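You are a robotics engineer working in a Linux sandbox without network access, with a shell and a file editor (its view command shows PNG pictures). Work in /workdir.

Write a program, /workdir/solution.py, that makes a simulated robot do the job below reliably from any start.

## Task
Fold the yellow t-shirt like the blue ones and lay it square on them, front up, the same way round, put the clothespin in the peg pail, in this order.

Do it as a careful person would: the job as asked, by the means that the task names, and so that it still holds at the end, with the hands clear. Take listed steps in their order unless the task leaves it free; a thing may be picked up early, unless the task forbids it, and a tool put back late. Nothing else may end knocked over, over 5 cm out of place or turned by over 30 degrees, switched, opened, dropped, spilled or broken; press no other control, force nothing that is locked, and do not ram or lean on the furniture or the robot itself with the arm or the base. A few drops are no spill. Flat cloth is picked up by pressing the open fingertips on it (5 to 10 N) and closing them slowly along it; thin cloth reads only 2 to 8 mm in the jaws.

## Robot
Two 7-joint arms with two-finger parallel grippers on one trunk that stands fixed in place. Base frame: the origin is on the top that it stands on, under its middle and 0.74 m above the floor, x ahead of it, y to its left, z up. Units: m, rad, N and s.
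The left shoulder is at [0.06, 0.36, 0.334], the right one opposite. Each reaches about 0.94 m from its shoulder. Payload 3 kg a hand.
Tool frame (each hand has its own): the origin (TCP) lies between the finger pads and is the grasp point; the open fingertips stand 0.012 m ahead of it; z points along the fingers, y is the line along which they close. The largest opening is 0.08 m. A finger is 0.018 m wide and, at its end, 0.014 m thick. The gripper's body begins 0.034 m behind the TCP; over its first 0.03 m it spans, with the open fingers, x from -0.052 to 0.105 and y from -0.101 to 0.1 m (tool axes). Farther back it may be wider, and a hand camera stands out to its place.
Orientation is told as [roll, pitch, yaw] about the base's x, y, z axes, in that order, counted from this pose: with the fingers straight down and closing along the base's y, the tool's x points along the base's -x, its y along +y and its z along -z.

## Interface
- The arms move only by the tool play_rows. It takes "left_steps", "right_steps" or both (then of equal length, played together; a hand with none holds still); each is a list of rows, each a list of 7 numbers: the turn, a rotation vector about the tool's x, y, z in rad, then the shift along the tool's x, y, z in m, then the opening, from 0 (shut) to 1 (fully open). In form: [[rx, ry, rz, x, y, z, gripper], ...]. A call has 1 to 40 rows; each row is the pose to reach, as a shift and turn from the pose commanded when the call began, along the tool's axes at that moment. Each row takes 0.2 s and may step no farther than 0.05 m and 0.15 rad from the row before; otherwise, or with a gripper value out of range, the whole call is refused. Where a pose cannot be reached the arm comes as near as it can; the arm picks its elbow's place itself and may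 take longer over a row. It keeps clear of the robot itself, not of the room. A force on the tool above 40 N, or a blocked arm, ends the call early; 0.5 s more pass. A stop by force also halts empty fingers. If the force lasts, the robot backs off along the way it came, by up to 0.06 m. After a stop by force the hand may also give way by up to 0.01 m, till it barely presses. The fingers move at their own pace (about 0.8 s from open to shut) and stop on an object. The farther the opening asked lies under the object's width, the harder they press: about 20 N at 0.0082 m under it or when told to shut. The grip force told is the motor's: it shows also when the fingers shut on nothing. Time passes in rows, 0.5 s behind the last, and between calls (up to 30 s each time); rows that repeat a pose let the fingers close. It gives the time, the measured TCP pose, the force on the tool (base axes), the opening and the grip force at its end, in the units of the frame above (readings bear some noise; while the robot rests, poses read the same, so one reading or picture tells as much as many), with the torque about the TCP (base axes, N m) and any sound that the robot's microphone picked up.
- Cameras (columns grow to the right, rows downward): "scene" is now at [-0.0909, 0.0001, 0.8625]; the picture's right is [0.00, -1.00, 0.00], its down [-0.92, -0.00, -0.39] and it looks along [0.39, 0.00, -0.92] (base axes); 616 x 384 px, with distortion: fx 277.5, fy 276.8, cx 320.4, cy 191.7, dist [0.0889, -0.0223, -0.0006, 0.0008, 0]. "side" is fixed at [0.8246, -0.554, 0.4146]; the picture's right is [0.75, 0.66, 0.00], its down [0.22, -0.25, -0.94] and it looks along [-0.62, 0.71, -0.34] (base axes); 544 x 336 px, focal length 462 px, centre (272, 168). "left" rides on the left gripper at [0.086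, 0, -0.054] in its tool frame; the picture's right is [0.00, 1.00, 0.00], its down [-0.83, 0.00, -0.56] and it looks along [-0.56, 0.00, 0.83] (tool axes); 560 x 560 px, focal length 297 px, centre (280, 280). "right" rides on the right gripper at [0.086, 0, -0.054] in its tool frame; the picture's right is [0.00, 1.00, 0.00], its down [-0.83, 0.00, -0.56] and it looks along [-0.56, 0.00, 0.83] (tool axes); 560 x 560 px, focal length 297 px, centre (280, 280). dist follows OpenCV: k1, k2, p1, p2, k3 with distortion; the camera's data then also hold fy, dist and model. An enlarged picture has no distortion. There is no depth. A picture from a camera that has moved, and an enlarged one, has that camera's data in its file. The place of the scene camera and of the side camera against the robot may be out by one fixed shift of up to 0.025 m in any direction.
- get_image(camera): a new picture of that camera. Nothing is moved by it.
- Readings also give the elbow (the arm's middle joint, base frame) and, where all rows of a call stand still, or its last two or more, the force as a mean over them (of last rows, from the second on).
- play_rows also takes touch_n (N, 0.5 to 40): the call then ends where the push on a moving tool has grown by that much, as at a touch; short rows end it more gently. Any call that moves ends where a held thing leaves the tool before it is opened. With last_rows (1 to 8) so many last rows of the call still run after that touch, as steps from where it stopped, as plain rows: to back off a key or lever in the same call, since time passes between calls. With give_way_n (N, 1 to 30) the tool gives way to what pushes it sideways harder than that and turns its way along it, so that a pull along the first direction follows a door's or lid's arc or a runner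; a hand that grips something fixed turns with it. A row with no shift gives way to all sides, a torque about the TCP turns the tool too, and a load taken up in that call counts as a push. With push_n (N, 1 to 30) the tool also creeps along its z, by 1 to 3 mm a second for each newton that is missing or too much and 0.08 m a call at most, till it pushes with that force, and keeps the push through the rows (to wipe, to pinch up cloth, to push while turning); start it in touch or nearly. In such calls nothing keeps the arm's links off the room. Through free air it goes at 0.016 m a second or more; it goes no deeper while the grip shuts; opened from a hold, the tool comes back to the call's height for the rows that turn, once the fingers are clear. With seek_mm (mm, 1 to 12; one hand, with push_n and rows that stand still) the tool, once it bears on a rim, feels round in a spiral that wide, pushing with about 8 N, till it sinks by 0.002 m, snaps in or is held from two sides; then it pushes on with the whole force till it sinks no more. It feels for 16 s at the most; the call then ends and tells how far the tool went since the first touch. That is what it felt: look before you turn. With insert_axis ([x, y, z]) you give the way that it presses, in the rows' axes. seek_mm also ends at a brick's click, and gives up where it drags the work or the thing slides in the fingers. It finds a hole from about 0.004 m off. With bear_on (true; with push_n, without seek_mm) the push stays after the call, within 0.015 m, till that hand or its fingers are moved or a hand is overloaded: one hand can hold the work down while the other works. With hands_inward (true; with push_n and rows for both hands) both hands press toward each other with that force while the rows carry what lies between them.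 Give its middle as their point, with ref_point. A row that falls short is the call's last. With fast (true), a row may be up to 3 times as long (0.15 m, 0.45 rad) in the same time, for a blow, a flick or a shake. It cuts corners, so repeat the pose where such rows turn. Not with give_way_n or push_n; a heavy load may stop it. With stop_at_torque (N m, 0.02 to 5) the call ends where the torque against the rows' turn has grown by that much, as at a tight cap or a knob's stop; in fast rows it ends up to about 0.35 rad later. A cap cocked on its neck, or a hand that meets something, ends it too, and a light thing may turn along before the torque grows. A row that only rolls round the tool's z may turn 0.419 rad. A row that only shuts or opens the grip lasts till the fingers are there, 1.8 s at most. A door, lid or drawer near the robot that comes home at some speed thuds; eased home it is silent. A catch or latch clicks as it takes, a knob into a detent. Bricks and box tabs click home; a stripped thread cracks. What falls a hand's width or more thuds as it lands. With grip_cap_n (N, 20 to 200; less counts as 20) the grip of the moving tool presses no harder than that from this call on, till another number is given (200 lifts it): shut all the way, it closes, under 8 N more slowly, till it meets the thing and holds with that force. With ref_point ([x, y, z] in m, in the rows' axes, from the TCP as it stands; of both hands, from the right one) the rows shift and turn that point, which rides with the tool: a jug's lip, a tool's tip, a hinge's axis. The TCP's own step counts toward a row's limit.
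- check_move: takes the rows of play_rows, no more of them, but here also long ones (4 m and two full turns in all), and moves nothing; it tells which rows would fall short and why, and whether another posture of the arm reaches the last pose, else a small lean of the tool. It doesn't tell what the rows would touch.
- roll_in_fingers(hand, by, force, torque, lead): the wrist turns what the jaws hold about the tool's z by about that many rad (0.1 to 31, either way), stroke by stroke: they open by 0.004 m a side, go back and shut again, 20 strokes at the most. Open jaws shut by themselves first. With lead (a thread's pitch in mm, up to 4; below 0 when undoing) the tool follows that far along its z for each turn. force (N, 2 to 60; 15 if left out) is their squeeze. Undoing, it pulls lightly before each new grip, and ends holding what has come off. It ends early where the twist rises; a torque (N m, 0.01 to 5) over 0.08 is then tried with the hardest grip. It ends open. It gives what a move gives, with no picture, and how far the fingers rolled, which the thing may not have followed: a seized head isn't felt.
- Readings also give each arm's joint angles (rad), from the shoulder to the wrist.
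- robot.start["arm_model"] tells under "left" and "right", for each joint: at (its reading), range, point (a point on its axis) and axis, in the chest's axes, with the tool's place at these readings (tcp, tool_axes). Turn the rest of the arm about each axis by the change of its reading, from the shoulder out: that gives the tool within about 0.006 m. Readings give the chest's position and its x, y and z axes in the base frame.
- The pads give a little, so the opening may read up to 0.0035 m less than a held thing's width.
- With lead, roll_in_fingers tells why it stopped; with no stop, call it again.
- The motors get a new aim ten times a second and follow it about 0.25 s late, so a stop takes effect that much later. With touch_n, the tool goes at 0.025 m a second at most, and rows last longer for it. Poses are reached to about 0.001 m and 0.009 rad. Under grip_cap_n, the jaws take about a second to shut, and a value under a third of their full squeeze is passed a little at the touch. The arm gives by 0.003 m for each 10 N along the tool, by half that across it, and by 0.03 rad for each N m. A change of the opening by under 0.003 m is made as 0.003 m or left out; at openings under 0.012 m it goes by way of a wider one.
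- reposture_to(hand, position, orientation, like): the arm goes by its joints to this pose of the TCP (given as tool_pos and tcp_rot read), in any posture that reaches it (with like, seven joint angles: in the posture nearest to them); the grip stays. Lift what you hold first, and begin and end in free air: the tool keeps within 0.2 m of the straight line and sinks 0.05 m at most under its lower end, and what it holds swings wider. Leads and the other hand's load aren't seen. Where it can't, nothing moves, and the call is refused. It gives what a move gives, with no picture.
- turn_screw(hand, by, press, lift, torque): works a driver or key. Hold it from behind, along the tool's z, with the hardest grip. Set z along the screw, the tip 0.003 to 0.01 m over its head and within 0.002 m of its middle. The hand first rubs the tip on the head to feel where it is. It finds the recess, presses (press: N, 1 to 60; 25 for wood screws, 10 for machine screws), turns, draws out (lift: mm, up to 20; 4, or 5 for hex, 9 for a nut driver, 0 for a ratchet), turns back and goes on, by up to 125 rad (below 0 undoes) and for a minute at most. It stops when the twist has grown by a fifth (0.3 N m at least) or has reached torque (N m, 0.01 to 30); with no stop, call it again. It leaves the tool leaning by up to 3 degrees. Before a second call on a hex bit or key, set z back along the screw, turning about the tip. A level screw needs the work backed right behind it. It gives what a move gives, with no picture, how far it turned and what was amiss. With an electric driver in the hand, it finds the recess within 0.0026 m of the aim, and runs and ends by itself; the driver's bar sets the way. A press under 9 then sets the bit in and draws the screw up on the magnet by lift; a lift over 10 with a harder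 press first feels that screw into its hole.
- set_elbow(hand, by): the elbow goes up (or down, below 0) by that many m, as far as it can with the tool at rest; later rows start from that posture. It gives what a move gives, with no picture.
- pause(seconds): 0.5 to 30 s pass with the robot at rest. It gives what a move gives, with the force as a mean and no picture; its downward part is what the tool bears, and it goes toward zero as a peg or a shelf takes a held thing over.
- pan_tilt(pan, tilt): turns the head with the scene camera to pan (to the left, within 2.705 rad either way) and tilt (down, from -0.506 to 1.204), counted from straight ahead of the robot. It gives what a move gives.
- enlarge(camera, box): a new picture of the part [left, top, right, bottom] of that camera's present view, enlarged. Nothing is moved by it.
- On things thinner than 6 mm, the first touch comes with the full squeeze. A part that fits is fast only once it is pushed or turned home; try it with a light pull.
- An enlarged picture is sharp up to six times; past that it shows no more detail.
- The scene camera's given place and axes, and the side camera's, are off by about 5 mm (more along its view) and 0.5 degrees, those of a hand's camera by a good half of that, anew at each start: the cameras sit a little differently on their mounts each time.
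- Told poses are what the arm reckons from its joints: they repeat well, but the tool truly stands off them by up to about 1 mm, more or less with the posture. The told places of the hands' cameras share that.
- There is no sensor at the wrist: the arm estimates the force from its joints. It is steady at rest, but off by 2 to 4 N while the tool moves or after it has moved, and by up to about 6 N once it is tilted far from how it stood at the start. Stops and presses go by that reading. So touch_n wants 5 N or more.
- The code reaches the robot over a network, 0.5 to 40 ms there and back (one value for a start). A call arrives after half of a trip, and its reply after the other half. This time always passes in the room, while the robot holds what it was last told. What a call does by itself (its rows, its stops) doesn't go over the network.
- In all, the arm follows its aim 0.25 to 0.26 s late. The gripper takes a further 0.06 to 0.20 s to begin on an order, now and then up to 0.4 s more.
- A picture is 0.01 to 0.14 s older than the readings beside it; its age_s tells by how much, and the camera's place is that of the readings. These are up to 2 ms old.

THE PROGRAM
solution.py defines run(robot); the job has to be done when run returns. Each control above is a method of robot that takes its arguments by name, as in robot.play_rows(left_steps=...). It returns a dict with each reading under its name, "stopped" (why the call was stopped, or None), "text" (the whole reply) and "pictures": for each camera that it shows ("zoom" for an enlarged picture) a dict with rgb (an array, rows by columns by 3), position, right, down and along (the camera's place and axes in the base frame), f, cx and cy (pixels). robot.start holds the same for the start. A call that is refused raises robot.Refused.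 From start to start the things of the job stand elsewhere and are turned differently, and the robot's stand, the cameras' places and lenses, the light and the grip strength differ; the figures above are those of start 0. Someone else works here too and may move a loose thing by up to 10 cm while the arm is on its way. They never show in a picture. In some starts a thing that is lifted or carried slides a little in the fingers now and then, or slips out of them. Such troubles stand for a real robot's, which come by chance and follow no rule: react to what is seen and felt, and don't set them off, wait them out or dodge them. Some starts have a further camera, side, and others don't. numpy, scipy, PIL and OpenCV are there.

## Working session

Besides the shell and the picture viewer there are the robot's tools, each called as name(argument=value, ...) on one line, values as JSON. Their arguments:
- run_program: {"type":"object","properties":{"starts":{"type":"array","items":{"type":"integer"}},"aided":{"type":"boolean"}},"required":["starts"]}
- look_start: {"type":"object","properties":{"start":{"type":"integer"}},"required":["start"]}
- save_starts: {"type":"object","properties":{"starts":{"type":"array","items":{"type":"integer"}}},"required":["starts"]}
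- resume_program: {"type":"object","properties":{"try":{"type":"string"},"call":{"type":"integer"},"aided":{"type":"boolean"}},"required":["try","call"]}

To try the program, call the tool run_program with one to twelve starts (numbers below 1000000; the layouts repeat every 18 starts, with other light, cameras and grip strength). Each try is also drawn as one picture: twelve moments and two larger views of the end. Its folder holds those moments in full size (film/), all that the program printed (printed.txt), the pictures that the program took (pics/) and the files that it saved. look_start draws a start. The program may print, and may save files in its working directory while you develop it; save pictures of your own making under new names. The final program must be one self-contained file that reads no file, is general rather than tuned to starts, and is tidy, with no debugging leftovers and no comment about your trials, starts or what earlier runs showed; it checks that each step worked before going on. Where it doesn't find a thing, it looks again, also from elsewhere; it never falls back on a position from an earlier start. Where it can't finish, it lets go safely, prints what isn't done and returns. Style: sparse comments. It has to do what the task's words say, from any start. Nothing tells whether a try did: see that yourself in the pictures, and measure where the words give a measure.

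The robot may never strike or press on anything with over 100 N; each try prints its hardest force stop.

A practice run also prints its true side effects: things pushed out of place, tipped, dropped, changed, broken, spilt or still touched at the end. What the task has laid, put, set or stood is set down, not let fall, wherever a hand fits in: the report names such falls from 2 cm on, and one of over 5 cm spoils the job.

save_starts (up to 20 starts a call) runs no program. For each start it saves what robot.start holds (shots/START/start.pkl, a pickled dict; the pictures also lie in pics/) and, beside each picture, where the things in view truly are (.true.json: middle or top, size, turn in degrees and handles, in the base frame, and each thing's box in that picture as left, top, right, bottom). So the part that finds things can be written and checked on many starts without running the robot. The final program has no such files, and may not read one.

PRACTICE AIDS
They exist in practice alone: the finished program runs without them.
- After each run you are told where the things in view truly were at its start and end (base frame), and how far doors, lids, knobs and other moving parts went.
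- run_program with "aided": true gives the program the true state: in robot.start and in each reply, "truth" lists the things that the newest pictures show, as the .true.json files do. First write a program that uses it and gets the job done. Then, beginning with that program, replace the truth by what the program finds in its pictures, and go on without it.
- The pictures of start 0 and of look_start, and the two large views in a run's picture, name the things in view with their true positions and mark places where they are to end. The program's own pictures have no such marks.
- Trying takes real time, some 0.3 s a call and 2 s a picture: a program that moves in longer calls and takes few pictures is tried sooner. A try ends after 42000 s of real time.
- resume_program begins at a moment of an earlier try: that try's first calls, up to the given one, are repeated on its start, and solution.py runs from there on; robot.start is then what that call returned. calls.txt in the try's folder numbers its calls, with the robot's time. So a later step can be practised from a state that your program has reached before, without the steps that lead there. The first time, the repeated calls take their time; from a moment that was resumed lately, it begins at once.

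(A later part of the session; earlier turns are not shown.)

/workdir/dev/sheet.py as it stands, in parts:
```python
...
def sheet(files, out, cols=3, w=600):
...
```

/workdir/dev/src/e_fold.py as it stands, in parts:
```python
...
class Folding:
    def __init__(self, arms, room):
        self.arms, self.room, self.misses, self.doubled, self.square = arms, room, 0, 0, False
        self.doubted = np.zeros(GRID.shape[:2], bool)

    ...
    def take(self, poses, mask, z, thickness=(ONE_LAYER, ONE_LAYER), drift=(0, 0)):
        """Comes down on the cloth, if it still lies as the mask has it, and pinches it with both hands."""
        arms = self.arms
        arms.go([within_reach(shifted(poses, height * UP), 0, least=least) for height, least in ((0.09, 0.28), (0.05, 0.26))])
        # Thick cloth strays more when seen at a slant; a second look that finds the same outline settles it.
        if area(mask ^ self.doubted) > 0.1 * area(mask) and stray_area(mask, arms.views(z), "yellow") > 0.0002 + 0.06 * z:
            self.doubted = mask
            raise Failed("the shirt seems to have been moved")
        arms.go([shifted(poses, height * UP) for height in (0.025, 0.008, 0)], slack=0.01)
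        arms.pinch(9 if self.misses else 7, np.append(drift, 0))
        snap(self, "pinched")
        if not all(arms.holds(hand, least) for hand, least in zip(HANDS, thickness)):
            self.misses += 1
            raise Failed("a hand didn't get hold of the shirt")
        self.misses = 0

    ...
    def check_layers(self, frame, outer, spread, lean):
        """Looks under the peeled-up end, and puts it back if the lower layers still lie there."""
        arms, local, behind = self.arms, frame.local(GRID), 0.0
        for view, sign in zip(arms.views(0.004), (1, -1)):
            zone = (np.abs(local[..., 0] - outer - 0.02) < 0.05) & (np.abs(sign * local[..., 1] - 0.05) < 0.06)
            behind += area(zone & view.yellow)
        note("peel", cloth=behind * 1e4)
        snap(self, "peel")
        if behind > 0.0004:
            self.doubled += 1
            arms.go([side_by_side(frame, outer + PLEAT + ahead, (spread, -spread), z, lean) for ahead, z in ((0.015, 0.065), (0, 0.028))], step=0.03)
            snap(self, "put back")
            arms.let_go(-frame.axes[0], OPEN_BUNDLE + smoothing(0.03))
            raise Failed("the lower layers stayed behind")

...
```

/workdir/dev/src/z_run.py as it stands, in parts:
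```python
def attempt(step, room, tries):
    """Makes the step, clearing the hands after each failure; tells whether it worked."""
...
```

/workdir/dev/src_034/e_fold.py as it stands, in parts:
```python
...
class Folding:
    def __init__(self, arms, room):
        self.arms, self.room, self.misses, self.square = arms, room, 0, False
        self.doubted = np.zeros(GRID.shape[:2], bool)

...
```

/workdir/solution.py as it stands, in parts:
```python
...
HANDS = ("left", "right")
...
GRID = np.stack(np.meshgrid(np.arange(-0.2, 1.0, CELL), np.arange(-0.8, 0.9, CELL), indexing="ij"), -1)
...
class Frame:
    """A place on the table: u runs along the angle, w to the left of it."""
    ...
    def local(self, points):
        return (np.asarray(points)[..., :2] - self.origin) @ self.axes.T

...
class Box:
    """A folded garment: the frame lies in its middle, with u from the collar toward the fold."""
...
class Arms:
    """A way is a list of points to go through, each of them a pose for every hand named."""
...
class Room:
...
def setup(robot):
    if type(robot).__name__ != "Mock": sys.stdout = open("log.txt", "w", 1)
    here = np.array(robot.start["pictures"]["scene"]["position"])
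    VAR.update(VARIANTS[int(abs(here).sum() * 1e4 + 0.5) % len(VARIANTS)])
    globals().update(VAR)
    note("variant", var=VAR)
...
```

```bash
cd /workdir/dev; cat src/f_pin.py src/y_debug.py src/z_run.py; ls; ls ../runs | tail -12; sed -n 75,95p ../runs/038_start62/calls.txt | cut -c1-200
```

```text
# The clothespin

# A grip is the jaws' turn against the pin, their pitch, and their place along and beside the pin.
GRIPS = np.linspace(-1, 1, 11), (-0.35, -0.18, 0, 0.3, 0.6, 0.75), (-0.024, 0, 0.024), (-0.02, -0.01, 0, 0.01, 0.02)
GRIP_COSTS = 1, 0.3, 10, 20


def comfort(hand, *points):
    """How well the worst of the points lies within this arm's range."""
    radii = np.array([np.linalg.norm(from_foot(hand, point)) for point in points])
    return np.minimum(radii - 0.2, 0.84 - radii).min()


def twist(hand, pose):
    """How far the hand is turned from having its camera toward its own foot."""
    return (pose[5] - heading(from_foot(hand, pose))) * (1 if hand == "left" else -1)


def likely(hand, pose):
    """Whether the pose is near enough to the arm's range to be worth asking about."""
    return abs(overreach(hand, pose)) < 0.015 and twist(hand, pose) < 1.75


def from_robot(pose):
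    """The distance of the gripper's body from the robot's feet."""
    return lookup(FROM_ROBOT, pose[:3] + BODY @ axes_of(pose).T).min()


def toward_open(point, distance):
    return np.append(distance * unit(heading(np.array([0.55, 0.0]) - point[:2])), 0)


def entry(hand, pose):
    """A pose high up on the open side of the given one."""
    return within_reach([shifted(pose, toward_open(pose, 0.18) + (0.22 - pose[2]) * UP)], 0.33, [hand])[0]


def grasp_pose(hand, pin, turn, pitch, along=0.0, aside=0.0):
    """Jaws that stand askew or aside open wider, and bring the pin in line as they close."""
    opening = 0.034 + 0.03 * abs(np.sin(turn)) + 1.6 * abs(aside)
    z = 0.0015 + 0.012 * np.cos(pitch) + 0.009 * abs(np.sin(pitch))
    return pose_at(hand, pin.moved(along, 0, turn).at(0, aside, z), pin.angle + turn, pitch, opening)


def grasp_way(hand, pin, *grip):
    """Entry, hover, near and grasp."""
    grasp = grasp_pose(hand, pin, *grip)
    back = -axes_of(grasp)[:, 2]
    hover = within_reach([shifted(grasp, 0.06 * back)], 0, [hand])[0]
    return np.array([entry(hand, grasp), hover, shifted(grasp, 0.016 * back), grasp])


def shortlist(rated):
    return [choice for cost, choice in sorted(rated, key=lambda one: one[0])[:250]]


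class Tidying:
    def __init__(self, arms, room):
        self.arms, self.room = arms, room
        self.blocked = {hand: [] for hand in HANDS}  # grasps on the way to which the arm was stopped
        self.beyond = {hand: np.zeros(GRID.shape[:2], bool) for hand in HANDS}  # where the pail was out of reach
        self.empty = np.zeros(GRID.shape[:2], bool)  # where a closer look found no pin

    def pin_places(self):
        room = self.room
        return room.on_table(0.01) & (distance_from(room.pail) > PAIL_RADIUS - 0.015) & ~room.pile.mask

    def search(self):
        """Looks from one place after another till the pail and a convincing pin have shown; gives the likeliest pin."""
        room, seen, pin = self.room, [], None
        for cameras in room.stations():
            seen += cameras
            pail = find_pail(seen, room.on_table(0))
            if pail is not None:
                room.pail = pail
                doubt, pin = best_of((misfit + camera["position"][2] + 2 * lookup(self.empty, frame.origin), frame)
                                     for camera in seen for misfit, frame in find_pins(camera, self.pin_places()))
                note("search", doubt=doubt, at=pin and pin.origin)
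                if doubt < 1.7:
                    break
        if pail is None:
            raise Failed("the pail is nowhere to be seen")
        return pin

    def make_room(self, hand, far=0.0):
        """Parks the other arm straight ahead; the left one up to far to its side, but short of the wall."""
        if hand == "left":
            self.arms.park("right", 0.0)
        else:
            free = [bearing for bearing in np.linspace(0, far, 12)
                    if self.room.table.local(SHOULDER["left"][:2] + 0.5 * unit(bearing))[0] > 0.15 - TABLE_DEPTH]
            self.arms.park("left", max(free, default=0.0))

    def clear(self, hand, way, heights):
        dense = self.arms.filled(way, [hand], 0.02)[:, 0]
        return all(pose[2] >= lowest_hand(pose, heights) for pose in dense) and self.arms.reaches(way, [hand])

    def choose_grasp(self, hand, pin):
        """The plainest grip that keeps the hand clear of everything."""
        heights, rated = self.room.heights(), []
        for flip, turn, *rest in itertools.product((0, np.pi), *GRIPS):
            grasp = grasp_pose(hand, pin, turn + flip, *rest)
            if grasp[6] < JAWS and likely(hand, grasp) and from_robot(grasp) > -0.02 and grasp[2] >= lowest_hand(grasp, heights):
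                cost = np.abs([turn, *rest]) @ GRIP_COSTS + 0.12 * abs(twist(hand, grasp))
                cost += 40 * abs(overreach(hand, grasp)) + 4 * abs(overreach(hand, grasp, 0.33)) - 8 * min(from_robot(grasp), 0.07)
                cost += 2 * sum(np.abs(grasp - other)[3:6].max() < 0.6 for other in self.blocked[hand])
                rated.append((cost, (turn + flip, *rest)))
        for count, grip in enumerate(shortlist(rated)):
            if self.clear(hand, grasp_way(hand, pin, *grip), heights):
                note("grasp", hand=hand, grip=np.array(grip), count=count, of=len(rated))
                return grip
        return None

    def look_closer(self, hand, pin, way):
        """Goes to the way's hovering pose and gives the pin as seen from there."""
        arms = self.arms
        try:
            arms.go(way[:2], [hand])
        except Failed:
            self.blocked[hand].append(way[-1])
            raise
        _, seen = best_of((misfit + 10 * np.linalg.norm(frame.origin - pin.origin), frame)
                          for misfit, frame in find_pins(arms.picture(hand), self.pin_places()))
        if seen is None:
            self.empty |= distance_from(pin.origin) < 0.03
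            arms.go(way[:1], [hand])
            raise Failed("the clothespin is no longer where it was")
        note("pin", at=seen.origin, angle=np.degrees(seen.angle), shift=np.linalg.norm(seen.origin - pin.origin))
        return Frame(seen.origin, pin.angle + wrap(2 * (seen.angle - pin.angle)) / 2)

    def pick(self, hand, pin, grip):
        """Takes the pin; gives its two ends in tool axes, and the pitch at which it lies level."""
        arms = self.arms
        for _ in range(4):
            way = grasp_way(hand, pin, *grip)
            before, pin = pin, self.look_closer(hand, pin, way)
            near = np.linalg.norm(pin.origin - before.origin) < 0.025
            if near and self.clear(hand, grasp_way(hand, pin, *grip)[1:], self.room.heights()):
                break
            arms.go(way[:1], [hand])
            grip = self.choose_grasp(hand, pin)
            if grip is None:
                raise Failed("the clothespin is out of this hand's reach")
        else:
            raise Failed("the clothespin doesn't stay put")
        way = grasp_way(hand, pin, *grip)
        grasp = way[-1]
        arms.go(way[1:3], [hand], step=0.03, slack=0.008)
        arms.go([grasp], [hand], step=0.005, slack=0.005, touch_n=15)
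        arms.go([shifted(grasp, 0, opening) for opening in (0.02, 0)], [hand])
        snap(self, "pin grasped")
        arms.go(shifted(way[2::-1], 0, 0), [hand], step=0.03)
        if not arms.holds(hand, PIN_WIDTH):
            raise Failed("the fingers missed the clothespin")
        along = -grip[2] * np.sign(np.cos(grip[0])) + np.array([-0.5, 0.5]) * PIN_LENGTH
        return np.array([np.append(one * unit(grasp[5]), 0.005 - grasp[2]) for one in along]) @ axes_of(grasp), grip[1]

    def way_into_pail(self, hand, ends):
        """Entry, hover and the pose that brings the pin closest to the pail's bottom."""
        heights, rated = self.room.heights(), []
        # The pail narrows downward; the fingers keep farther from its wall than the pin has to.
        hollows = [np.clip((distance_from(self.room.pail) - radius) / 0.16, 0.012, PAIL_TOP + 0.004) for radius in (0.036, 0.044)]
        for yaw, pitch, roll, aside in itertools.product(np.arange(12) * np.pi / 6, (-0.2, 0, 0.2, 0.4, 0.6), (-0.2, 0, 0.2), (0, 0.012)):
            pose = pose_at(hand, np.append(self.room.pail, 0), yaw, pitch, 0, roll)
            pin = ends @ axes_of(pose).T
            pose[:2] += toward_open(pose, aside)[:2] - 0.7 * pin[:, :2].mean(0)
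            pose[2] = max(lowest(pose, heights, BODY) + 0.001, lowest(pose, hollows[0], FINGERS), lowest(pose, hollows[1], ends))
            hover = shifted(pose, (PAIL_TOP + 0.018 - pose[2] - min(pin[:, 2].min(), -0.012)) * UP)
            if likely(hand, pose) and likely(hand, hover) and pose[2] + pin[:, 2].mean() < 0.058:
                cost = pose[2] + pin[:, 2].mean() + 0.3 * aside + 0.002 * abs(twist(hand, pose)) - 0.1 * min(from_robot(pose), 0.12)
                rated.append((cost, np.array([entry(hand, pose), hover, pose])))
        for way in shortlist(rated):
            if self.arms.reaches(way, [hand]):
                note("release", fall=way[-1, 2] + (ends @ axes_of(way[-1]).T)[:, 2].mean(), pose=way[-1])
                return way
        self.beyond[hand] |= distance_from(self.room.pail) < 0.03
        raise Failed("this hand doesn't reach the pail")

    def over_pail(self, hand, ends):
        """Brings the hand over the pail, wherever that stands now, and gives the way into it."""
        arms, room = self.arms, self.room
        for _ in range(4):
            way = self.way_into_pail(hand, ends)
            arms.go(way[:2], [hand], step=0.035)
            cameras, around = [arms.picture(hand)], distance_from(room.pail) < 0.14
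            pail = find_pail(cameras, around)
            snap(self, "over pail")
            if pail is not None and np.linalg.norm(pail - room.pail) < 0.025:
                nearby = shifted(way, np.append(pail - room.pail, 0))
                if arms.reaches(nearby[1:], [hand]):
                    room.pail = pail
                    return nearby
            if pail is None:
                arms.go([within_reach([shifted(way[1], 0.15 * UP)], 0.3, [hand])], [hand], slack=0.1)
                cameras.append(arms.picture(hand))
                snap(self, "higher")
            arms.go(way[:1], [hand])
            if pail is None:
                pail = find_pail(cameras + [room.scene()] + [arms.picture(one) for one in HANDS], around)
                if pail is None:
                    raise Failed("the pail is no longer where it was")
                if np.linalg.norm(pail - room.pail) < 0.008:
                    return way
            room.pail = pail
        raise Failed("the pail doesn't stay put")

    def check_pail(self, hand, way):
        self.arms.go(shifted(way[1:2], 0, 0.028), [hand], step=0.025)
        inside = pin_in_pail(self.arms.picture(hand), self.room.pail)
        self.arms.go(shifted(way[:1], 0, 0.028), [hand])
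        if not inside:
            raise Failed("the clothespin doesn't show in the pail")

    def deliver(self, hand, ends):
        arms = self.arms
        way = self.over_pail(hand, ends)
        arms.go([way[1]], [hand], step=0.02, slack=0.008)
        arms.go([way[2]], [hand], step=0.005, slack=0.008, touch_n=12)
        arms.go([shifted(way[2], 0, 0.028)] * 2, [hand])
        self.check_pail(hand, way)

    def set_down(self, hand, pitch):
        """Lays the pin on the open table, for another try."""
        arms, spot = self.arms, self.room.open_spot
        sideways = (pitch < 0) * (-1.5 if hand == "left" else 1.5)
        way = shifted(grasp_way(hand, Frame(spot, heading(from_foot(hand, spot))), sideways, pitch), 0.002 * UP, 0)
        now = arms.pose(hand)
        arms.go([shifted(now, max(0.16 - now[2], 0) * UP), entry(hand, now), *way[:3]], [hand], slack=0.1)
        arms.go([way[3]], [hand], step=0.005, touch_n=10)
        arms.go(shifted(way[[3, 3, 2, 1]], 0, 0.03), [hand])

    def carry(self, hand, pin, grip):
        ends, pitch = self.pick(hand, pin, grip)
        try:
            if self.arms.wound_up():
                self.arms.home()
            self.make_room(hand)
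            self.deliver(hand, ends)
        except Failed:
            if self.arms.holds(hand, PIN_WIDTH):
                self.arms.home()
                self.make_room(hand)
                self.set_down(hand, pitch)
            raise

    def put_away(self):
        pin = self.search()
        if pin is None:
            hand = max(HANDS, key=lambda one: comfort(one, self.room.pail))
            self.arms.home()
            self.make_room(hand)
            return self.check_pail(hand, self.over_pail(hand, np.zeros((2, 3))))
        hands = sorted(HANDS, key=lambda one: (lookup(self.beyond[one], self.room.pail), -comfort(one, pin.origin, self.room.pail)))
        # From afar the pin may seem a little deeper in a corner than it is; the closer look tells.
        for doubt, far, hand in itertools.product((0, 0.02), (1.1, 0.0), hands):
            self.arms.home()
            self.make_room(hand, far)
            guess = Frame(pin.origin + toward_open(pin.origin, doubt)[:2], pin.angle)
            grip = self.choose_grasp(hand, guess)
            if grip is not None:
                return self.carry(hand, guess, grip)
        raise Failed("neither hand reaches the clothespin")

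import time as _time, pickle as _pickle
_T0 = _time.time()
_N = [0]
def _fmt(v):
    if isinstance(v, (float, np.floating)): return "%.3f" % v
    if isinstance(v, np.ndarray) and v.dtype.kind == "f": return str(np.round(v, 3).tolist())
    return str(v)
def note(tag, **kw):
    print("##", tag, " ".join(f"{k}={_fmt(v)}" for k, v in kw.items()), flush=True)
def trace(arms, hands, part):
    L = arms.state
    print(f"t={L['time']} wall={_time.time()-_T0:.0f} rows={0 if part is None else len(part)} stop={L['stopped']}")
    for i, h in enumerate(hands):
        err = "" if part is None else " err %.3f/%.2f" % (np.linalg.norm(arms.pose(h)[:3] - part[-1, i, :3]), np.abs(wrap(arms.pose(h)[3:6] - part[-1, i, 3:6])).max())
        print("   ", h[0], _fmt(arms.pose(h)[:6]), err, "F", np.round(L[h + "_contact_force"], 0).tolist(), "op", L[h + "_opening"], "q", np.round(L[h + "_joint angles"], 2).tolist(), "e", np.round(L[h + "_elbow"], 2).tolist())
    head = L["text"].split("\n")[0]
    if L["stopped"] or "short" in L["text"]: print("    TEXT", L["text"][:500].replace("\n", " | "))
def snap(job, tag):
    _N[0] += 1
    print("-- snap", _N[0], tag)
    tiles = []
    for cam in ("side", "left", "right"):
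        try: im = job.arms.robot.get_image(camera=cam)["pictures"][cam]["rgb"]
        except Exception: continue
        tiles.append(cv2.resize(im, (im.shape[1] * 336 // im.shape[0], 336), interpolation=cv2.INTER_AREA))
    im = np.ascontiguousarray(np.hstack(tiles)[..., ::-1])
    cv2.putText(im, f"{_N[0]} {tag}", (5, 20), 0, 0.7, (255, 255, 255), 2)
    cv2.imwrite(f"snap_{_N[0]:02d}_{tag.replace(' ', '_')}.png", im)
def show(tag, job, mask, views, frame):
    _N[0] += 1
    print("-- show", _N[0], tag, "frame", _fmt(frame.origin), "%.1f" % np.degrees(frame.angle))
    _pickle.dump([v.camera for v in views], open(f"cams_{_N[0]:02d}_{tag}.pkl", "wb"))
    c = GRID[mask].mean(0); f = Frame(c, frame.angle); R = 0.29 if area(mask) > 0.06 else 0.16
    s = np.linspace(-R, R, 560)
    P = f.origin + s[:, None, None] * f.axes[0] + s[None, :, None] * f.axes[1]
    z = {"pile": 0.04, "laid": 0.055, "landed": 0.046, "bundle": 0.01}.get(tag, 0.004)
    tiles = []
    for v in views:
        im = cv2.remap(v.camera["rgb"], project(v.camera, np.dstack([P, np.full(P.shape[:2], z)])), None, cv2.INTER_LINEAR)[..., ::-1].copy()
        m = lookup(mask, P).astype(np.uint8)
        cv2.drawContours(im, cv2.findContours(m, cv2.RETR_EXTERNAL, cv2.CHAIN_APPROX_NONE)[0], -1, (255, 0, 255), 1)
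        def px(p): return tuple(int(x) for x in ((f.local(p) + R) / (2 * R) * 559)[::-1])
        cv2.line(im, px(frame.at(-0.3, 0)), px(frame.at(0.5, 0)), (255, 255, 255), 1)
        if tag in ("landed", "laid", "pile", "bundle"):
            cv2.polylines(im, [np.array([px(frame.at(a * 0.1145, b * 0.0945)) for a, b in [(1, 1), (1, -1), (-1, -1), (-1, 1)]])], True, (0, 0, 255))
        tiles.append(im)
    im = np.hstack(tiles)
    cv2.putText(im, f"{_N[0]} {tag}", (5, 20), 0, 0.7, (255, 255, 255), 2)
    cv2.imwrite(f"show_{_N[0]:02d}_{tag}.png", im)
def keep(tag, job, hand):
    _N[0] += 1
    _pickle.dump(dict(camera=job.arms.picture(hand), pail=job.room.pail), open(f"{tag}_{_N[0]:02d}.pkl", "wb"))
import sys
PIN_ONLY = False
def truth(job, tag):
    t = job.arms.robot.get_image(camera="scene").get("truth") or []
    for one in (t["things"] if isinstance(t, dict) else t):
        if "shirt" in one.get("name", ""): print("## truth", tag, {k: v for k, v in one.items() if k != "box"})
VAR = {}
def setup(robot):
    if type(robot).__name__ != "Mock": sys.stdout = open("log.txt", "w", 1)
    here = np.array(robot.start["pictures"]["scene"]["position"])
    VAR.update(VARIANTS[int(abs(here).sum() * 1e4 + 0.5) % len(VARIANTS)])
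    globals().update(VAR)
    note("variant", var=VAR)


def attempt(step, room, tries):
    """Makes the step, clearing the hands after each failure; tells whether it worked."""
    for _ in range(tries):
        try:
            step()
            return True
        except room.arms.errors as error:
            print(f"{step.__name__.replace('_', ' ')}: {error}")
            snap(room, "failed")
            room.withdraw()
    return False


def run(robot):
    setup(robot)
    arms = Arms(robot)
    room = Room(arms)
    folding, tidying = Folding(arms, room), Tidying(arms, room)
    if not all(attempt(step, room, 4) for step in (folding.turn_over, folding.fold_side, folding.fold_half)):
        return print("not done: folding the shirt, laying it on the pile, putting the clothespin in the pail")
    if not all(attempt(step, room, 4) for step in (folding.lay_on_pile, folding.check_pile)):
        return print("not done: laying the shirt on the pile, putting the clothespin in the pail")
    print("done: the shirt lies square on the pile" if folding.square else "not done: the shirt is on the pile, but not square on it")
    print("done: the clothespin is in the pail" if attempt(tidying.put_away, room, 8) else "not done: putting the clothespin in the pail")
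ba.py
cam.py
colors.py
dry.py
e1.py
e2.py
e3.py
e4.py
e5.py
e6.py
grips.py
grips2.py
hang.pkl
hang.py
hang2.py
hang3.py
joints.py
layers.pkl
layers.py
layers2.py
layers3.py
lg.sh
lib0.py
mk.sh
mock.py
moved.py
movedtest.py
old
paildbg.py
pailtest.py
pailtest2.py
probe_pail.py
probe_park.py
probe_reach.py
probe_roll.py
probe_slide.py
sheet.py
src
src_021
src_022
src_023
src_024
src_027
src_034
t_chroma.py
t_pile.py
t_plan.py
t_see.py
t_table.py
tiles.py
truebox.py
truebox2.py
variants.py
zoomend.py
034_start71
035_start54
036_start54
037_start54
038_start54
038_start57
038_start59
038_start61
038_start62
038_start64
038_start65
038_start70
75 118.1 s play_rows
76 118.1 s check_move
77 119.8 s play_rows
78 119.8 s get_image
79 119.9 s get_image
80 121.2 s play_rows
81 124.0 s play_rows
82 124.0 s get_image
83 124.1 s get_image
84 124.1 s get_image
85 124.2 s check_move
86 125.7 s play_rows
87 125.7 s get_image
88 125.8 s get_image
89 125.9 s get_image
90 126.0 s get_image
91 126.0 s get_image
92 128.1 s play_rows
93 131.4 s play_rows
94 131.4 s get_image
95 131.4 s get_image
```

```bash
cd /workdir; ls runs/038_start62; grep -n "## plan3" -A40 runs/038_start62/log.txt | cut -c1-220 | head -70; sed -n 60,82p runs/038_start62/calls.txt
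```

```text
calls.txt
cams_01_shirt.pkl
cams_03_turned.pkl
cams_05_strip.pkl
cams_08_bundle.pkl
cams_13_landed.pkl
cams_16_laid.pkl
film
film.png
log.txt
pics
printed.txt
show_01_shirt.png
show_03_turned.png
show_05_strip.png
show_08_bundle.png
show_13_landed.png
show_16_laid.png
snap_02_pinched.png
snap_04_pinched.png
snap_06_pinched.png
snap_07_half_over.png
snap_09_folded.png
snap_10_pinched.png
snap_11_peel.png
snap_12_above_pile.png
snap_14_on_pile.png
snap_15_after.png
snap_17_done.png
snap_18_pin_grasped.png
snap_19_over_pail.png
solution.py
129:## plan3 stance=(0.07, 0.28) tilt=0
130-## check text=every row is in reach
131-t=118.1 wall=2299 rows=6 stop=None
132-    l [0.377, 0.114, 0.187, 0.124, -0.279, -2.143]  err 0.001/0.00 F [-1.0, 0.0, -0.0] op 0.056 q [0.63, -0.21, 0.0, 2.77, 0.58, 0.51, -1.99] e [0.07, 0.35, 0.66]
133-    r [0.3, -0.003, 0.188, -0.12, -0.278, 1.0]  err 0.000/0.00 F [2.0, -2.0, -0.0] op 0.056 q [0.42, -0.19, 0.6, 2.8, -0.08, 0.23, 0.11] e [0.05, -0.32, 0.66]
134:## plan3 stance=(0.07, 0.28) tilt=-0.400
135-## check text=every row is in reach
136-t=119.8 wall=2305 rows=4 stop=None
137-    l [0.322, 0.099, 0.079, 0.12, -0.284, -2.142]  err 0.001/0.00 F [-1.0, -1.0, 1.0] op 0.056 q [0.77, 0.11, 0.11, 2.76, 1.29, 0.23, -2.51] e [0.14, 0.27, 0.64]
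138-    r [0.248, -0.018, 0.078, -0.124, -0.286, 0.997]  err 0.001/0.01 F [2.0, 1.0, 0.0] op 0.056 q [0.08, 0.26, 0.8, 2.68, -1.68, 0.27, 1.5] e [0.19, -0.29, 0.62]
139-## moved? stray=0.960
140-t=121.2 wall=2329 rows=3 stop=None
141-    l [0.299, 0.123, 0.027, 0.117, -0.278, -2.143]  err 0.001/0.00 F [-1.0, -0.0, 1.0] op 0.056 q [0.75, 0.29, 0.13, 2.7, 1.79, 0.19, -3.02] e [0.17, 0.24, 0.61]
142-    r [0.222, 0.005, 0.028, -0.115, -0.278, 0.993]  err 0.001/0.01 F [-1.0, -2.0, 3.0] op 0.056 q [0.2, 0.52, 0.77, 2.58, -1.87, 0.44, 1.7] e [0.25, -0.26, 0.58]
143-t=124.0 wall=2464 rows=0 stop=None
144-    l [0.322, 0.105, 0.019, 0.124, -0.279, -2.143]  F [-1.0, -1.0, 5.0] op 0.0066 q [0.74, 0.35, 0.13, 2.62, 1.72, 0.19, -2.97] e [0.19, 0.23, 0.6]
145-    r [0.247, -0.008, 0.02, -0.115, -0.278, 0.996]  F [-2.0, -1.0, 3.0] op 0.0042 q [0.15, 0.53, 0.72, 2.57, -1.94, 0.42, 1.68] e [0.26, -0.27, 0.58]
146--- snap 10 pinched
147:## plan3 stance=(0.07, 0.28) tilt=-0.400
148-## check text=every row is in reach
149-t=125.7 wall=2549 rows=4 stop=None
150-    l [0.358, 0.084, 0.109, 0.396, -0.275, -2.143]  err 0.001/0.00 F [-2.0, -0.0, -1.0] op 0.0059 q [0.77, 0.1, 0.1, 2.63, 2.03, 0.13, -3.22] e [0.14, 0.27, 0.64]
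151-    r [0.283, -0.034, 0.109, -0.403, -0.281, 1.002]  err 0.001/0.00 F [-0.0, 0.0, -2.0] op 0.0042 q [0.13, 0.07, 0.84, 2.72, -1.41, 0.45, 1.35] e [0.13, -0.29, 0.65]
152-## peel seen=13.680 cloth=0.000 table=13.680
153-## peel seen=13.320 cloth=0.000 table=13.000
154--- snap 11 peel
155-t=128.1 wall=2663 rows=7 stop=None
156-    l [0.437, 0.035, 0.29, 0.284, -0.284, -2.143]  err 0.001/0.00 F [-2.0, -1.0, 0.0] op 0.0059 q [0.56, -0.21, 0.12, 2.52, 0.51, 0.57, -1.81] e [0.07, 0.34, 0.66]
157-    r [0.361, -0.084, 0.29, -0.279, -0.279, 0.995]  err 0.000/0.00 F [1.0, 0.0, -0.0] op 0.0042 q [0.63, -0.52, 0.16, 2.8, -0.27, 0.54, 0.04] e [-0.02, -0.4, 0.65]
158-t=131.4 wall=2795 rows=10 stop=None
159-    l [0.618, 0.321, 0.283, -0.005, -0.279, -2.035]  err 0.003/0.00 F [-1.0, -1.0, -0.0] op 0.0053 q [0.22, 0.16, -0.23, 1.98, 0.31, 1.16, -2.19] e [0.19, 0.35, 0.63]
160-    r [0.554, 0.198, 0.284, 0.0, -0.283, 1.107]  err 0.000/0.00 F [0.0, -1.0, -1.0] op 0.0042 q [0.66, 0.52, 0.21, 1.55, -0.04, 0.8, -0.26] e [0.23, -0.21, 0.57]
161--- snap 12 above pile
162-## moved? stray=0.000
163-## lay first=(0, 0, 0) beyond=0.000 turn=0.000
164-## check text=every row is in reach
165-t=135.2 wall=2953 rows=9 stop=None
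166-    l [0.523, 0.371, 0.156, 0.0, -0.281, -2.037]  err 0.001/0.00 F [-2.0, -2.0, 0.0] op 0.0053 q [0.16, 0.12, -0.24, 2.4, 0.37, 0.8, -2.41] e [0.18, 0.36, 0.64]
167-    r [0.459, 0.245, 0.156, 0.0, -0.283, 1.107]  err 0.001/0.00 F [0.0, 0.0, 2.0] op 0.0042 q [0.83, 0.63, 0.18, 1.72, -0.12, 0.51, -0.06] e [0.22, -0.17, 0.54]
168--- show 13 landed frame [0.48, 0.312] 331.7
169-## landed middles=[0.04, 0.045] weights=[0.797, 0.53] hands=[-0.065, -0.001] turn=18.896
170-t=137.3 wall=3043 rows=6 stop=None
171-    l [0.453, 0.405, 0.069, 0.002, -0.281, -2.037]  err 0.001/0.00 F [0.0, -1.0, 1.0] op 0.0053 q [0.09, 0.22, -0.22, 2.59, 0.54, 0.56, -2.66] e [0.21, 0.37, 0.63]
172-    r [0.391, 0.279, 0.071, -0.003, -0.275, 1.108]  err 0.001/0.00 F [0.0, -0.0, -0.0] op 0.0042 q [1.0, 0.78, 0.09, 1.71, -0.15, 0.38, 0.09] e [0.2, -0.12, 0.5]
173--- snap 14 on pile
174-t=141.1 wall=3155 rows=15 stop=None
175-    l [0.449, 0.407, 0.17, 0.005, -0.279, -2.033]  err 0.000/0.00 F [-2.0, -2.0, 1.0] op 0.0777 q [0.1, -0.09, -0.3, 2.62, 0.28, 0.79, -2.44] e [0.11, 0.38, 0.66]
176-    r [0.388, 0.281, 0.17, -0.002, -0.27, 1.106]  err 0.001/0.00 F [-0.0, 1.0, 0.0] op 0.0773 q [0.98, 0.6, 0.13, 1.74, -0.13, 0.54, 0.07] e [0.19, -0.15, 0.55]
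177--- snap 15 after
178-## truth after {'name': 'small yellow t-shirt', 'centre': [0.508, 0.326, 0.058], 'corners': [[0.619, 0.359, 0.072], [0.42, 0.429, 0.05], [0.362, 0.285, 0.058], [0.533, 0.222, 0.051]], 'top_z': 0.089, 'own_corners': [
179-## truth after {'name': 'small folded blue t-shirt', 'centre': [0.48, 0.317, 0.031], 'size': [0.189, 0.229, 0.021], 'yaw': 62.0, 'tilt': 0, 'foot_top_z': [0.021, 0.042]}
180-## truth after {'name': 'small folded blue t-shirt', 'centre': [0.471, 0.313, 0.01], 'size': [0.189, 0.229, 0.021], 'yaw': 59.0, 'tilt': 0, 'foot_top_z': [-0.002, 0.022]}
181-## check text=every row is in reach
182-t=143.2 wall=3166 rows=6 stop=None
183-    l [0.557, 0.453, 0.35, -0.002, -0.002, -2.07]  err 0.001/0.01 F [-0.0, -2.0, -1.0] op 0.0357 q [0.07, -0.14, -0.25, 2.18, -0.04, 1.1, -2.23] e [0.1, 0.38, 0.66]
184-    r [0.404, 0.171, 0.35, 0.0, -0.009, 1.082]  err 0.000/0.01 F [2.0, 0.0, -2.0] op 0.0353 q [0.85, 0.24, 0.16, 1.71, -0.04, 1.18, -0.06] e [0.15, -0.23, 0.62]
185--- show 16 laid frame [0.48, 0.312] 331.7
186--- snap 17 done
187-## laid length=0.233 width=0.191 off=[0.002, 0.019] turn=11.408 pile=[0.212, 0.188] corner=0.042 square=False
60 97.0 s reposture_to
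61 101.3 s reposture_to
62 105.5 s play_rows
63 105.5 s get_image
64 105.6 s get_image
65 109.6 s reposture_to
66 111.3 s reposture_to
67 111.3 s check_move
68 115.9 s play_rows
69 115.9 s get_image
70 116.0 s get_image
71 116.2 s get_image
72 116.2 s get_image
73 116.3 s get_image
74 116.3 s check_move
75 118.1 s play_rows
76 118.1 s check_move
77 119.8 s play_rows
78 119.8 s get_image
79 119.9 s get_image
80 121.2 s play_rows
81 124.0 s play_rows
82 124.0 s get_image
```

```bash
cd /workdir/dev; cat layers.py; python layers.py | cut -c1-160 | tail -70
```

```text
from hang import *
rows=[]
for d in sorted(glob.glob('../runs/02[3-9]_start*')+glob.glob('../runs/03[4-9]_start*')+glob.glob('../runs/04*_start*')):
    if not os.path.exists(d+'/log.txt'): continue
    L=open(d+'/log.txt').read()
    if '## peel' not in L: continue
    src=open(d+'/solution.py').read(); var=eval((re.findall(r'## variant var=(.*)',L)or['{}'])[0])
    cl=var.get('COLLAR_LANDS',re.findall(r'COLLAR_LANDS = ([\d.]+)',src)[:1]); pl=var.get('PLEAT',re.findall(r'PLEAT = ([\d.]+)',src)[:1])
    seg=L[:L.index('## peel')]; ops=re.findall(r' op (\S+)',seg)[-4:]; zs=[eval(x)[2] for x in re.findall(r'    [lr] (\[.*?\])',seg)[-4:-2]]
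    T=[eval(x) for x in re.findall(r'## truth \w+ (\{.*\})',L)]; s=''
    if T and any('blue' in t['name'] for t in T):
        b=max([t for t in T if 'blue' in t['name']],key=lambda t:t['centre'][2]); f=Frame(b['centre'],np.radians(b['yaw']-90)); y=[t for t in T if 'yellow' in t['name']][-1]
        s='hem %6.3f %6.3f neck %6.3f box %6.3f %6.3f'%(*f.local(y['own_corners'])[:2,0],f.local(y['neck'])[0],f.local(y['corners'])[:,0].min(),f.local(y['corners'])[:,0].max())
    print(d[8:].replace('_start',' '),cl,pl,' '.join(o[2:].ljust(4,'0') for o in ops),zs,re.findall(r'## bundle length=(\S+)',L),len(re.findall('stayed behind',L)),s)
023 0 ['0.06'] ['0.05'] 0074 0087 0055 0071 [0.019, 0.018] ['0.208'] 0 
023 1 ['0.06'] ['0.05'] 0078 0068 0070 0046 [0.02, 0.019] ['0.212'] 0 
023 12 ['0.06'] ['0.05'] 0083 0069 0076 0051 [0.02, 0.02] ['0.210'] 0 
023 15 ['0.06'] ['0.05'] 0086 0088 0078 0075 [0.02, 0.019] ['0.202'] 0 
023 16 ['0.06'] ['0.05'] 0068 0065 0049 0053 [0.02, 0.018] ['0.209'] 0 
023 17 ['0.06'] ['0.05'] 0077 0083 0074 0072 [0.018, 0.018] ['0.211'] 0 
023 5 ['0.06'] ['0.05'] 0064 0067 0060 0062 [0.018, 0.019] ['0.203'] 0 
023 6 ['0.06'] ['0.05'] 0041 0083 0041 0067 [0.019, 0.02] ['0.215'] 0 
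023 9 ['0.06'] ['0.05'] 0063 0066 0059 0049 [0.02, 0.018] ['0.217'] 0 
024 0 ['0.06'] ['0.05'] 0083 0074 0071 0069 [0.019, 0.02] ['0.214'] 0 
024 14 ['0.06'] ['0.05'] 0046 0091 0045 0088 [0.023, 0.02] ['0.209'] 0 
024 15 ['0.06'] ['0.05'] 0089 0093 0085 0085 [0.019, 0.019] ['0.207'] 0 
024 16 ['0.06'] ['0.05'] 0103 0091 0099 0087 [0.019, 0.021] ['0.217'] 0 
024 18 ['0.06'] ['0.05'] 0072 0059 0070 0047 [0.022, 0.022] ['0.211'] 0 
024 25 ['0.06'] ['0.05'] 0083 0068 0075 0065 [0.019, 0.021] ['0.214'] 0 
024 33 ['0.06'] ['0.05'] 0080 0068 0072 0065 [0.019, 0.02] ['0.218'] 0 
024 34 ['0.06'] ['0.05'] 0080 0061 0078 0053 [0.019, 0.02] ['0.213'] 0 
024 35 ['0.06'] ['0.05'] 0062 0100 0047 0096 [0.022, 0.02] ['0.213'] 0 
024 5 ['0.06'] ['0.05'] 0053 0069 0051 0067 [0.02, 0.02] ['0.214'] 0 
026 36 ['0.06'] ['0.05'] 0040 0053 0040 0053 [0.023, 0.023] ['0.212'] 0 hem -0.088 -0.084 neck -0.093 box -0.097  0.101
026 37 ['0.06'] ['0.05'] 0098 0058 0096 0056 [0.021, 0.02] ['0.210'] 0 hem -0.088 -0.086 neck -0.093 box -0.097  0.102
026 38 ['0.06'] ['0.05'] 0067 0099 0065 0095 [0.021, 0.019] ['0.214'] 0 hem -0.087 -0.083 neck -0.099 box -0.088  0.103
026 39 ['0.06'] ['0.05'] 0094 0088 0087 0077 [0.02, 0.021] ['0.217'] 0 hem -0.100 -0.093 neck -0.097 box -0.100  0.103
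026 40 ['0.06'] ['0.05'] 0042 0067 0040 0066 [0.019, 0.023] ['0.214'] 0 hem -0.094 -0.089 neck -0.096 box -0.095  0.115
026 43 ['0.06'] ['0.05'] 0067 0072 0062 0067 [0.02, 0.019] ['0.218'] 0 hem -0.085 -0.076 neck -0.098 box -0.099  0.109
026 44 ['0.06'] ['0.05'] 0062 0054 0050 0046 [0.021, 0.019] ['0.223'] 0 hem -0.090 -0.088 neck -0.099 box -0.099  0.109
026 45 ['0.06'] ['0.05'] 0057 0046 0049 0042 [0.02, 0.02] ['0.216'] 0 hem -0.085 -0.077 neck -0.093 box -0.102  0.115
026 48 ['0.06'] ['0.05'] 0050 0047 0047 0047 [0.021, 0.02] ['0.216'] 0 hem -0.090 -0.093 neck -0.102 box -0.096  0.106
026 49 ['0.06'] ['0.05'] 0056 0078 0046 0074 [0.023, 0.023] ['0.212'] 0 hem -0.101 -0.088 neck -0.099 box -0.099  0.097
026 52 ['0.06'] ['0.05'] 0084 0109 0076 0091 [0.022, 0.02] ['0.213'] 0 hem -0.100 -0.097 neck -0.102 box -0.110  0.096
026 53 ['0.06'] ['0.05'] 0094 0065 0083 0050 [0.021, 0.02] ['0.212'] 0 hem -0.101 -0.100 neck -0.099 box -0.102  0.103
034 54 0.05 0.056 0060 0057 0052 0057 [0.02, 0.021] ['0.229'] 0 hem -0.075 -0.074 neck -0.103 box -0.103  0.113
034 56 0.043 0.06 0083 0104 0076 0079 [0.022, 0.02] ['0.219'] 0 hem -0.081 -0.078 neck -0.089 box -0.104  0.107
034 57 0.05 0.056 0083 0073 0079 0073 [0.02, 0.022] ['0.224'] 0 hem -0.068 -0.072 neck -0.085 box -0.096  0.120
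034 59 0.05 0.056 0081 0046 0073 0043 [0.018, 0.019] ['0.220'] 0 hem -0.082 -0.080 neck -0.097 box -0.100  0.110
034 61 0.043 0.06 0071 0083 0067 0081 [0.019, 0.02] ['0.216'] 0 hem -0.096 -0.090 neck -0.102 box -0.113  0.104
034 62 0.043 0.06 0115 0080 0112 0066 [0.019, 0.022] ['0.213'] 0 hem -0.077 -0.072 neck -0.094 box -0.088  0.111
034 64 0.043 0.06 0088 0092 0085 0090 [0.021, 0.02] ['0.220'] 0 hem -0.073 -0.076 neck -0.086 box -0.098  0.109
034 65 0.043 0.06 0097 0068 0094 0062 [0.019, 0.022] ['0.214'] 0 hem -0.077 -0.080 neck -0.081 box -0.102  0.107
034 66 0.05 0.056 0090 0084 0087 0081 [0.019, 0.017] ['0.216'] 0 hem -0.092 -0.094 neck -0.091 box -0.096  0.105
034 69 0.05 0.056 0103 0105 0097 0100 [0.022, 0.023] ['0.217'] 0 hem -0.079 -0.079 neck -0.086 box -0.099  0.107
034 70 0.043 0.06 0096 0080 0096 0074 [0.019, 0.022] ['0.218'] 0 hem -0.081 -0.081 neck -0.087 box -0.100  0.108
034 71 0.043 0.06 0092 0077 0071 0065 [0.021, 0.019] ['0.219'] 0 hem -0.087 -0.083 neck -0.093 box -0.095  0.104
038 54 0.05 0.056 0104 0070 0101 0070 [0.019, 0.02] ['0.222'] 0 hem -0.081 -0.081 neck -0.092 box -0.097  0.106
038 57 0.05 0.056 0086 0073 0083 0069 [0.02, 0.022] ['0.218'] 0 hem -0.084 -0.088 neck -0.096 box -0.101  0.104
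038 59 0.05 0.056 0065 0081 0061 0076 [0.019, 0.019] ['0.222'] 0 hem -0.082 -0.077 neck -0.094 box -0.101  0.114
038 61 0.05 0.056 0073 0069 0069 0067 [0.018, 0.02] ['0.223'] 0 hem -0.097 -0.087 neck -0.099 box -0.100  0.098
038 62 0.05 0.056 0066 0042 0059 0042 [0.019, 0.02] ['0.220'] 0 hem  0.037 -0.056 neck -0.097 box -0.106  0.103
038 64 0.05 0.056 0064 0070 0062 0067 [0.023, 0.022] ['0.220'] 0 hem -0.068 -0.056 neck -0.076 box -0.090  0.118
038 65 0.05 0.056 0078 0094 0073 0091 [0.018, 0.021] ['0.223'] 0 hem -0.078 -0.089 neck -0.104 box -0.112  0.094
038 70 0.05 0.056 0080 0090 0077 0080 [0.019, 0.02] ['0.210'] 0 hem -0.081 -0.081 neck -0.089 box -0.101  0.104
```

View /workdir/runs/038_start62/snap_11_peel.png

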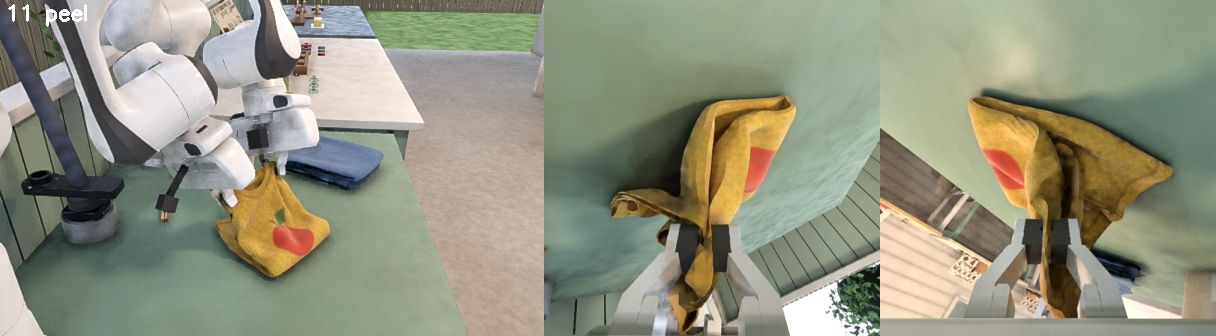

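```bash
cd /workdir/dev; python - <<'E'
import re
p='src/e_fold.py'; s=open(p).read()
s=s.replace("self.arms, self.room, self.misses, self.doubled, self.square = arms, room, 0, 0, False","self.arms, self.room, self.misses, self.square = arms, room, 0, False")
s=s.replace("            self.doubled += 1\n","            self.misses += 1\n")
open(p,'w').write(s)
E
python - <<'E'
z=open('/workdir/dev/src/z_run.py').read()
z=z[:z.index('def run(robot)')]
open('/workdir/dev/probe_layers.py','w').write(z+'''
def run(robot):
    setup(robot)
    arms = Arms(robot)
    room = Room(arms)
    folding = Folding(arms, room)
    arms.opening = dict.fromkeys(HANDS, 0.0)
    pf = Frame((0.48, 0.312), np.radians(331.7))
    room.pile = Box((np.abs(pf.local(GRID)) < [0.106, 0.094]).all(-1), pf.angle)
    room.pail = np.array([0.236, 0.31]); room.table = Frame((0.673, 0), 0)
    folding.bundle = frame = Frame((0.33188, 0.01821), 5.71053)
    attempt(lambda: folding.check_layers(frame, -0.1132, 0.07, 0.28), room, 1)
    print(all(attempt(step, room, 4) for step in (folding.lay_on_pile, folding.check_pile)), folding.square)
''')
E
./mk.sh probe_layers.py; python -m py_compile ../solution.py && echo ok
```

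```text
ok
```

resume_program(try="038_start62", call=86, aided=true)

```text
start 62: the program crashed; ended at 126 s after 0 calls; force stops 0; side effects: small tee is still touched; picture: runs/039_start62/film.png
truly, at the start (base frame, m): small yellow t-shirt middle [0.385, -0.174, 0.002], its own corners (two of the hem, then the upper outer ends) [[0.623, -0.331, 0.002], [0.609, 0.002, 0.002], [0.26, 0.073, 0.003], [0.281, -0.431, 0.003]], the middle of its top edge [0.182, -0.183, 0.002], 100% lying open; clothespin middle [0.126, 0.07, 0.005], turned -74.0 degrees; peg pail middle [0.231, 0.306, 0.043], turned -82.0 degrees; small folded blue t-shirt middle [0.48, 0.317, 0.031], turned 62.0 degrees; small folded blue t-shirt middle [0.471, 0.313, 0.01], turned 59.0 degrees
truly, at the end (base frame, m): small yellow t-shirt middle [0.357, 0.004, 0.036], its own corners (two of the hem, then the upper outer ends) [[0.289, 0.057, 0.038], [0.319, 0.064, 0.082], [0.308, -0.037, 0.066], [0.338, -0.043, 0.009]], the middle of its top edge [0.302, 0.041, 0.117], 20% lying open; clothespin middle [0.126, 0.07, 0.005], turned -74.0 degrees; peg pail middle [0.231, 0.306, 0.043], turned -82.0 degrees; small folded blue t-shirt middle [0.48, 0.317, 0.031], turned 62.0 degrees; small folded blue t-shirt middle [0.471, 0.313, 0.01], turned 59.0 degrees
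Traceback (most recent call last):
  File "solution.py", line 1331, in run
    setup(robot)
    ~~~~~^^^^^^^
  File "solution.py", line 1309, in setup
    here = np.array(robot.start["pictures"]["scene"]["position"])
                    ~~~~~~~~~~~~~~~~~~~~~~~^^^^^^^^^
KeyError: 'scene'
```

```bash
cd /workdir/dev; sed -i 's/    here = np.array(robot.start\["pictures"\]\["scene"\]\["position"\])/    here = np.array(robot.start.get("pictures", {}).get("scene", {}).get("position", [0]))/' src/y_debug.py; ./mk.sh probe_layers.py; python -m py_compile ../solution.py && echo ok
```

```text
ok
```

resume_program(try="038_start62", call=86, aided=true)

```text
start 62: the program ran to its end; ended at 189 s after 81 calls; force stops 0; side effects: none; picture: runs/040_start62/film.png
truly, at the start (base frame, m): small yellow t-shirt middle [0.385, -0.174, 0.002], its own corners (two of the hem, then the upper outer ends) [[0.623, -0.331, 0.002], [0.609, 0.002, 0.002], [0.26, 0.073, 0.003], [0.281, -0.431, 0.003]], the middle of its top edge [0.182, -0.183, 0.002], 100% lying open; clothespin middle [0.126, 0.07, 0.005], turned -74.0 degrees; peg pail middle [0.231, 0.306, 0.043], turned -82.0 degrees; small folded blue t-shirt middle [0.48, 0.317, 0.031], turned 62.0 degrees; small folded blue t-shirt middle [0.471, 0.313, 0.01], turned 59.0 degrees
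truly, at the end (base frame, m): small yellow t-shirt middle [0.487, 0.304, 0.055], its own corners (two of the hem, then the upper outer ends) [[0.406, 0.336, 0.062], [0.42, 0.368, 0.048], [0.431, 0.26, 0.059], [0.481, 0.255, 0.05]], the middle of its top edge [0.397, 0.348, 0.043], 26% lying open; clothespin middle [0.126, 0.07, 0.005], turned -74.0 degrees; peg pail middle [0.231, 0.306, 0.043], turned -82.0 degrees; small folded blue t-shirt middle [0.48, 0.317, 0.031], turned 62.0 degrees; small folded blue t-shirt middle [0.471, 0.313, 0.01], turned 59.0 degrees
```

```bash
cd /workdir; grep -v "## check\|^t=\|^    [lr] " runs/040_start62/log.txt | cut -c1-250; ls runs/040_start62/*.png; python - <<'E'
import cv2,glob,numpy as np
fs=sorted(glob.glob('/workdir/runs/040_start62/snap_*.png'))
ims=[cv2.resize(cv2.imread(f),None,fx=0.62,fy=0.62,interpolation=cv2.INTER_AREA) for f in fs]
if len(ims)%2: ims.append(ims[0]*0)
cv2.imwrite('/workdir/pics/sheet.png',np.vstack([np.hstack(ims[i:i+2]) for i in range(0,len(ims),2)]))
E
```

```text
## variant var={'COLLAR_LANDS': 0.05, 'PLEAT': 0.056}
## peel cloth=18.880
-- snap 1 peel
-- snap 2 put back
<lambda>: the lower layers stayed behind
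-- snap 3 failed
## pile lines=[0.47, 1.38]
-- show 4 bundle frame [0.336, 0.02] 327.3
-- snap 5 folded
## bundle length=0.220 width=0.181 red=55.480
## plan3 stance=(0.07, 0.28) tilt=0
## plan3 stance=(0.07, 0.28) tilt=-0.400
## moved? stray=1.640
-- snap 6 pinched
## plan3 stance=(0.07, 0.28) tilt=-0.400
## peel cloth=0.000
-- snap 7 peel
-- snap 8 above pile
## moved? stray=0.000
## lay first=(0, 0, 0) beyond=0.000 turn=0.000
-- show 9 landed frame [0.48, 0.312] 331.5
## landed middles=[0.003, 0.01] weights=[0.682, 0.67] hands=[-0.06, -0.001] turn=3.359
## lay first=(0, 0, 0) beyond=0.000 turn=-0.047
-- show 10 landed frame [0.48, 0.312] 331.5
## landed middles=[-0.002, 0.004] weights=[0.695, 0.657] hands=[-0.06, -0.001] turn=0.712
-- snap 11 on pile
-- snap 12 after
## truth after {'name': 'small yellow t-shirt', 'centre': [0.487, 0.304, 0.055], 'corners': [[0.612, 0.341, 0.055], [0.43, 0.419, 0.053], [0.357, 0.279, 0.044], [0.528, 0.183, 0.058]], 'top_z': 0.076, 'own_corners': [[0.406, 0.336, 0.062], [0.42, 0.3
## truth after {'name': 'small folded blue t-shirt', 'centre': [0.48, 0.317, 0.031], 'size': [0.189, 0.229, 0.021], 'yaw': 62.0, 'tilt': 0, 'foot_top_z': [0.021, 0.042]}
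## truth after {'name': 'small folded blue t-shirt', 'centre': [0.471, 0.313, 0.01], 'size': [0.189, 0.229, 0.021], 'yaw': 59.0, 'tilt': 0, 'foot_top_z': [-0.002, 0.022]}
-- show 13 laid frame [0.48, 0.312] 331.5
-- snap 14 done
## laid length=0.217 width=0.182 off=[0.003, -0.001] turn=0.902 pile=[0.212, 0.188] corner=0.006 square=True
True True
runs/040_start62/film.png
runs/040_start62/show_04_bundle.png
runs/040_start62/show_09_landed.png
runs/040_start62/show_10_landed.png
runs/040_start62/show_13_laid.png
runs/040_start62/snap_01_peel.png
runs/040_start62/snap_02_put_back.png
runs/040_start62/snap_03_failed.png
runs/040_start62/snap_05_folded.png
runs/040_start62/snap_06_pinched.png
runs/040_start62/snap_07_peel.png
runs/040_start62/snap_08_above_pile.png
runs/040_start62/snap_11_on_pile.png
runs/040_start62/snap_12_after.png
runs/040_start62/snap_14_done.png
```

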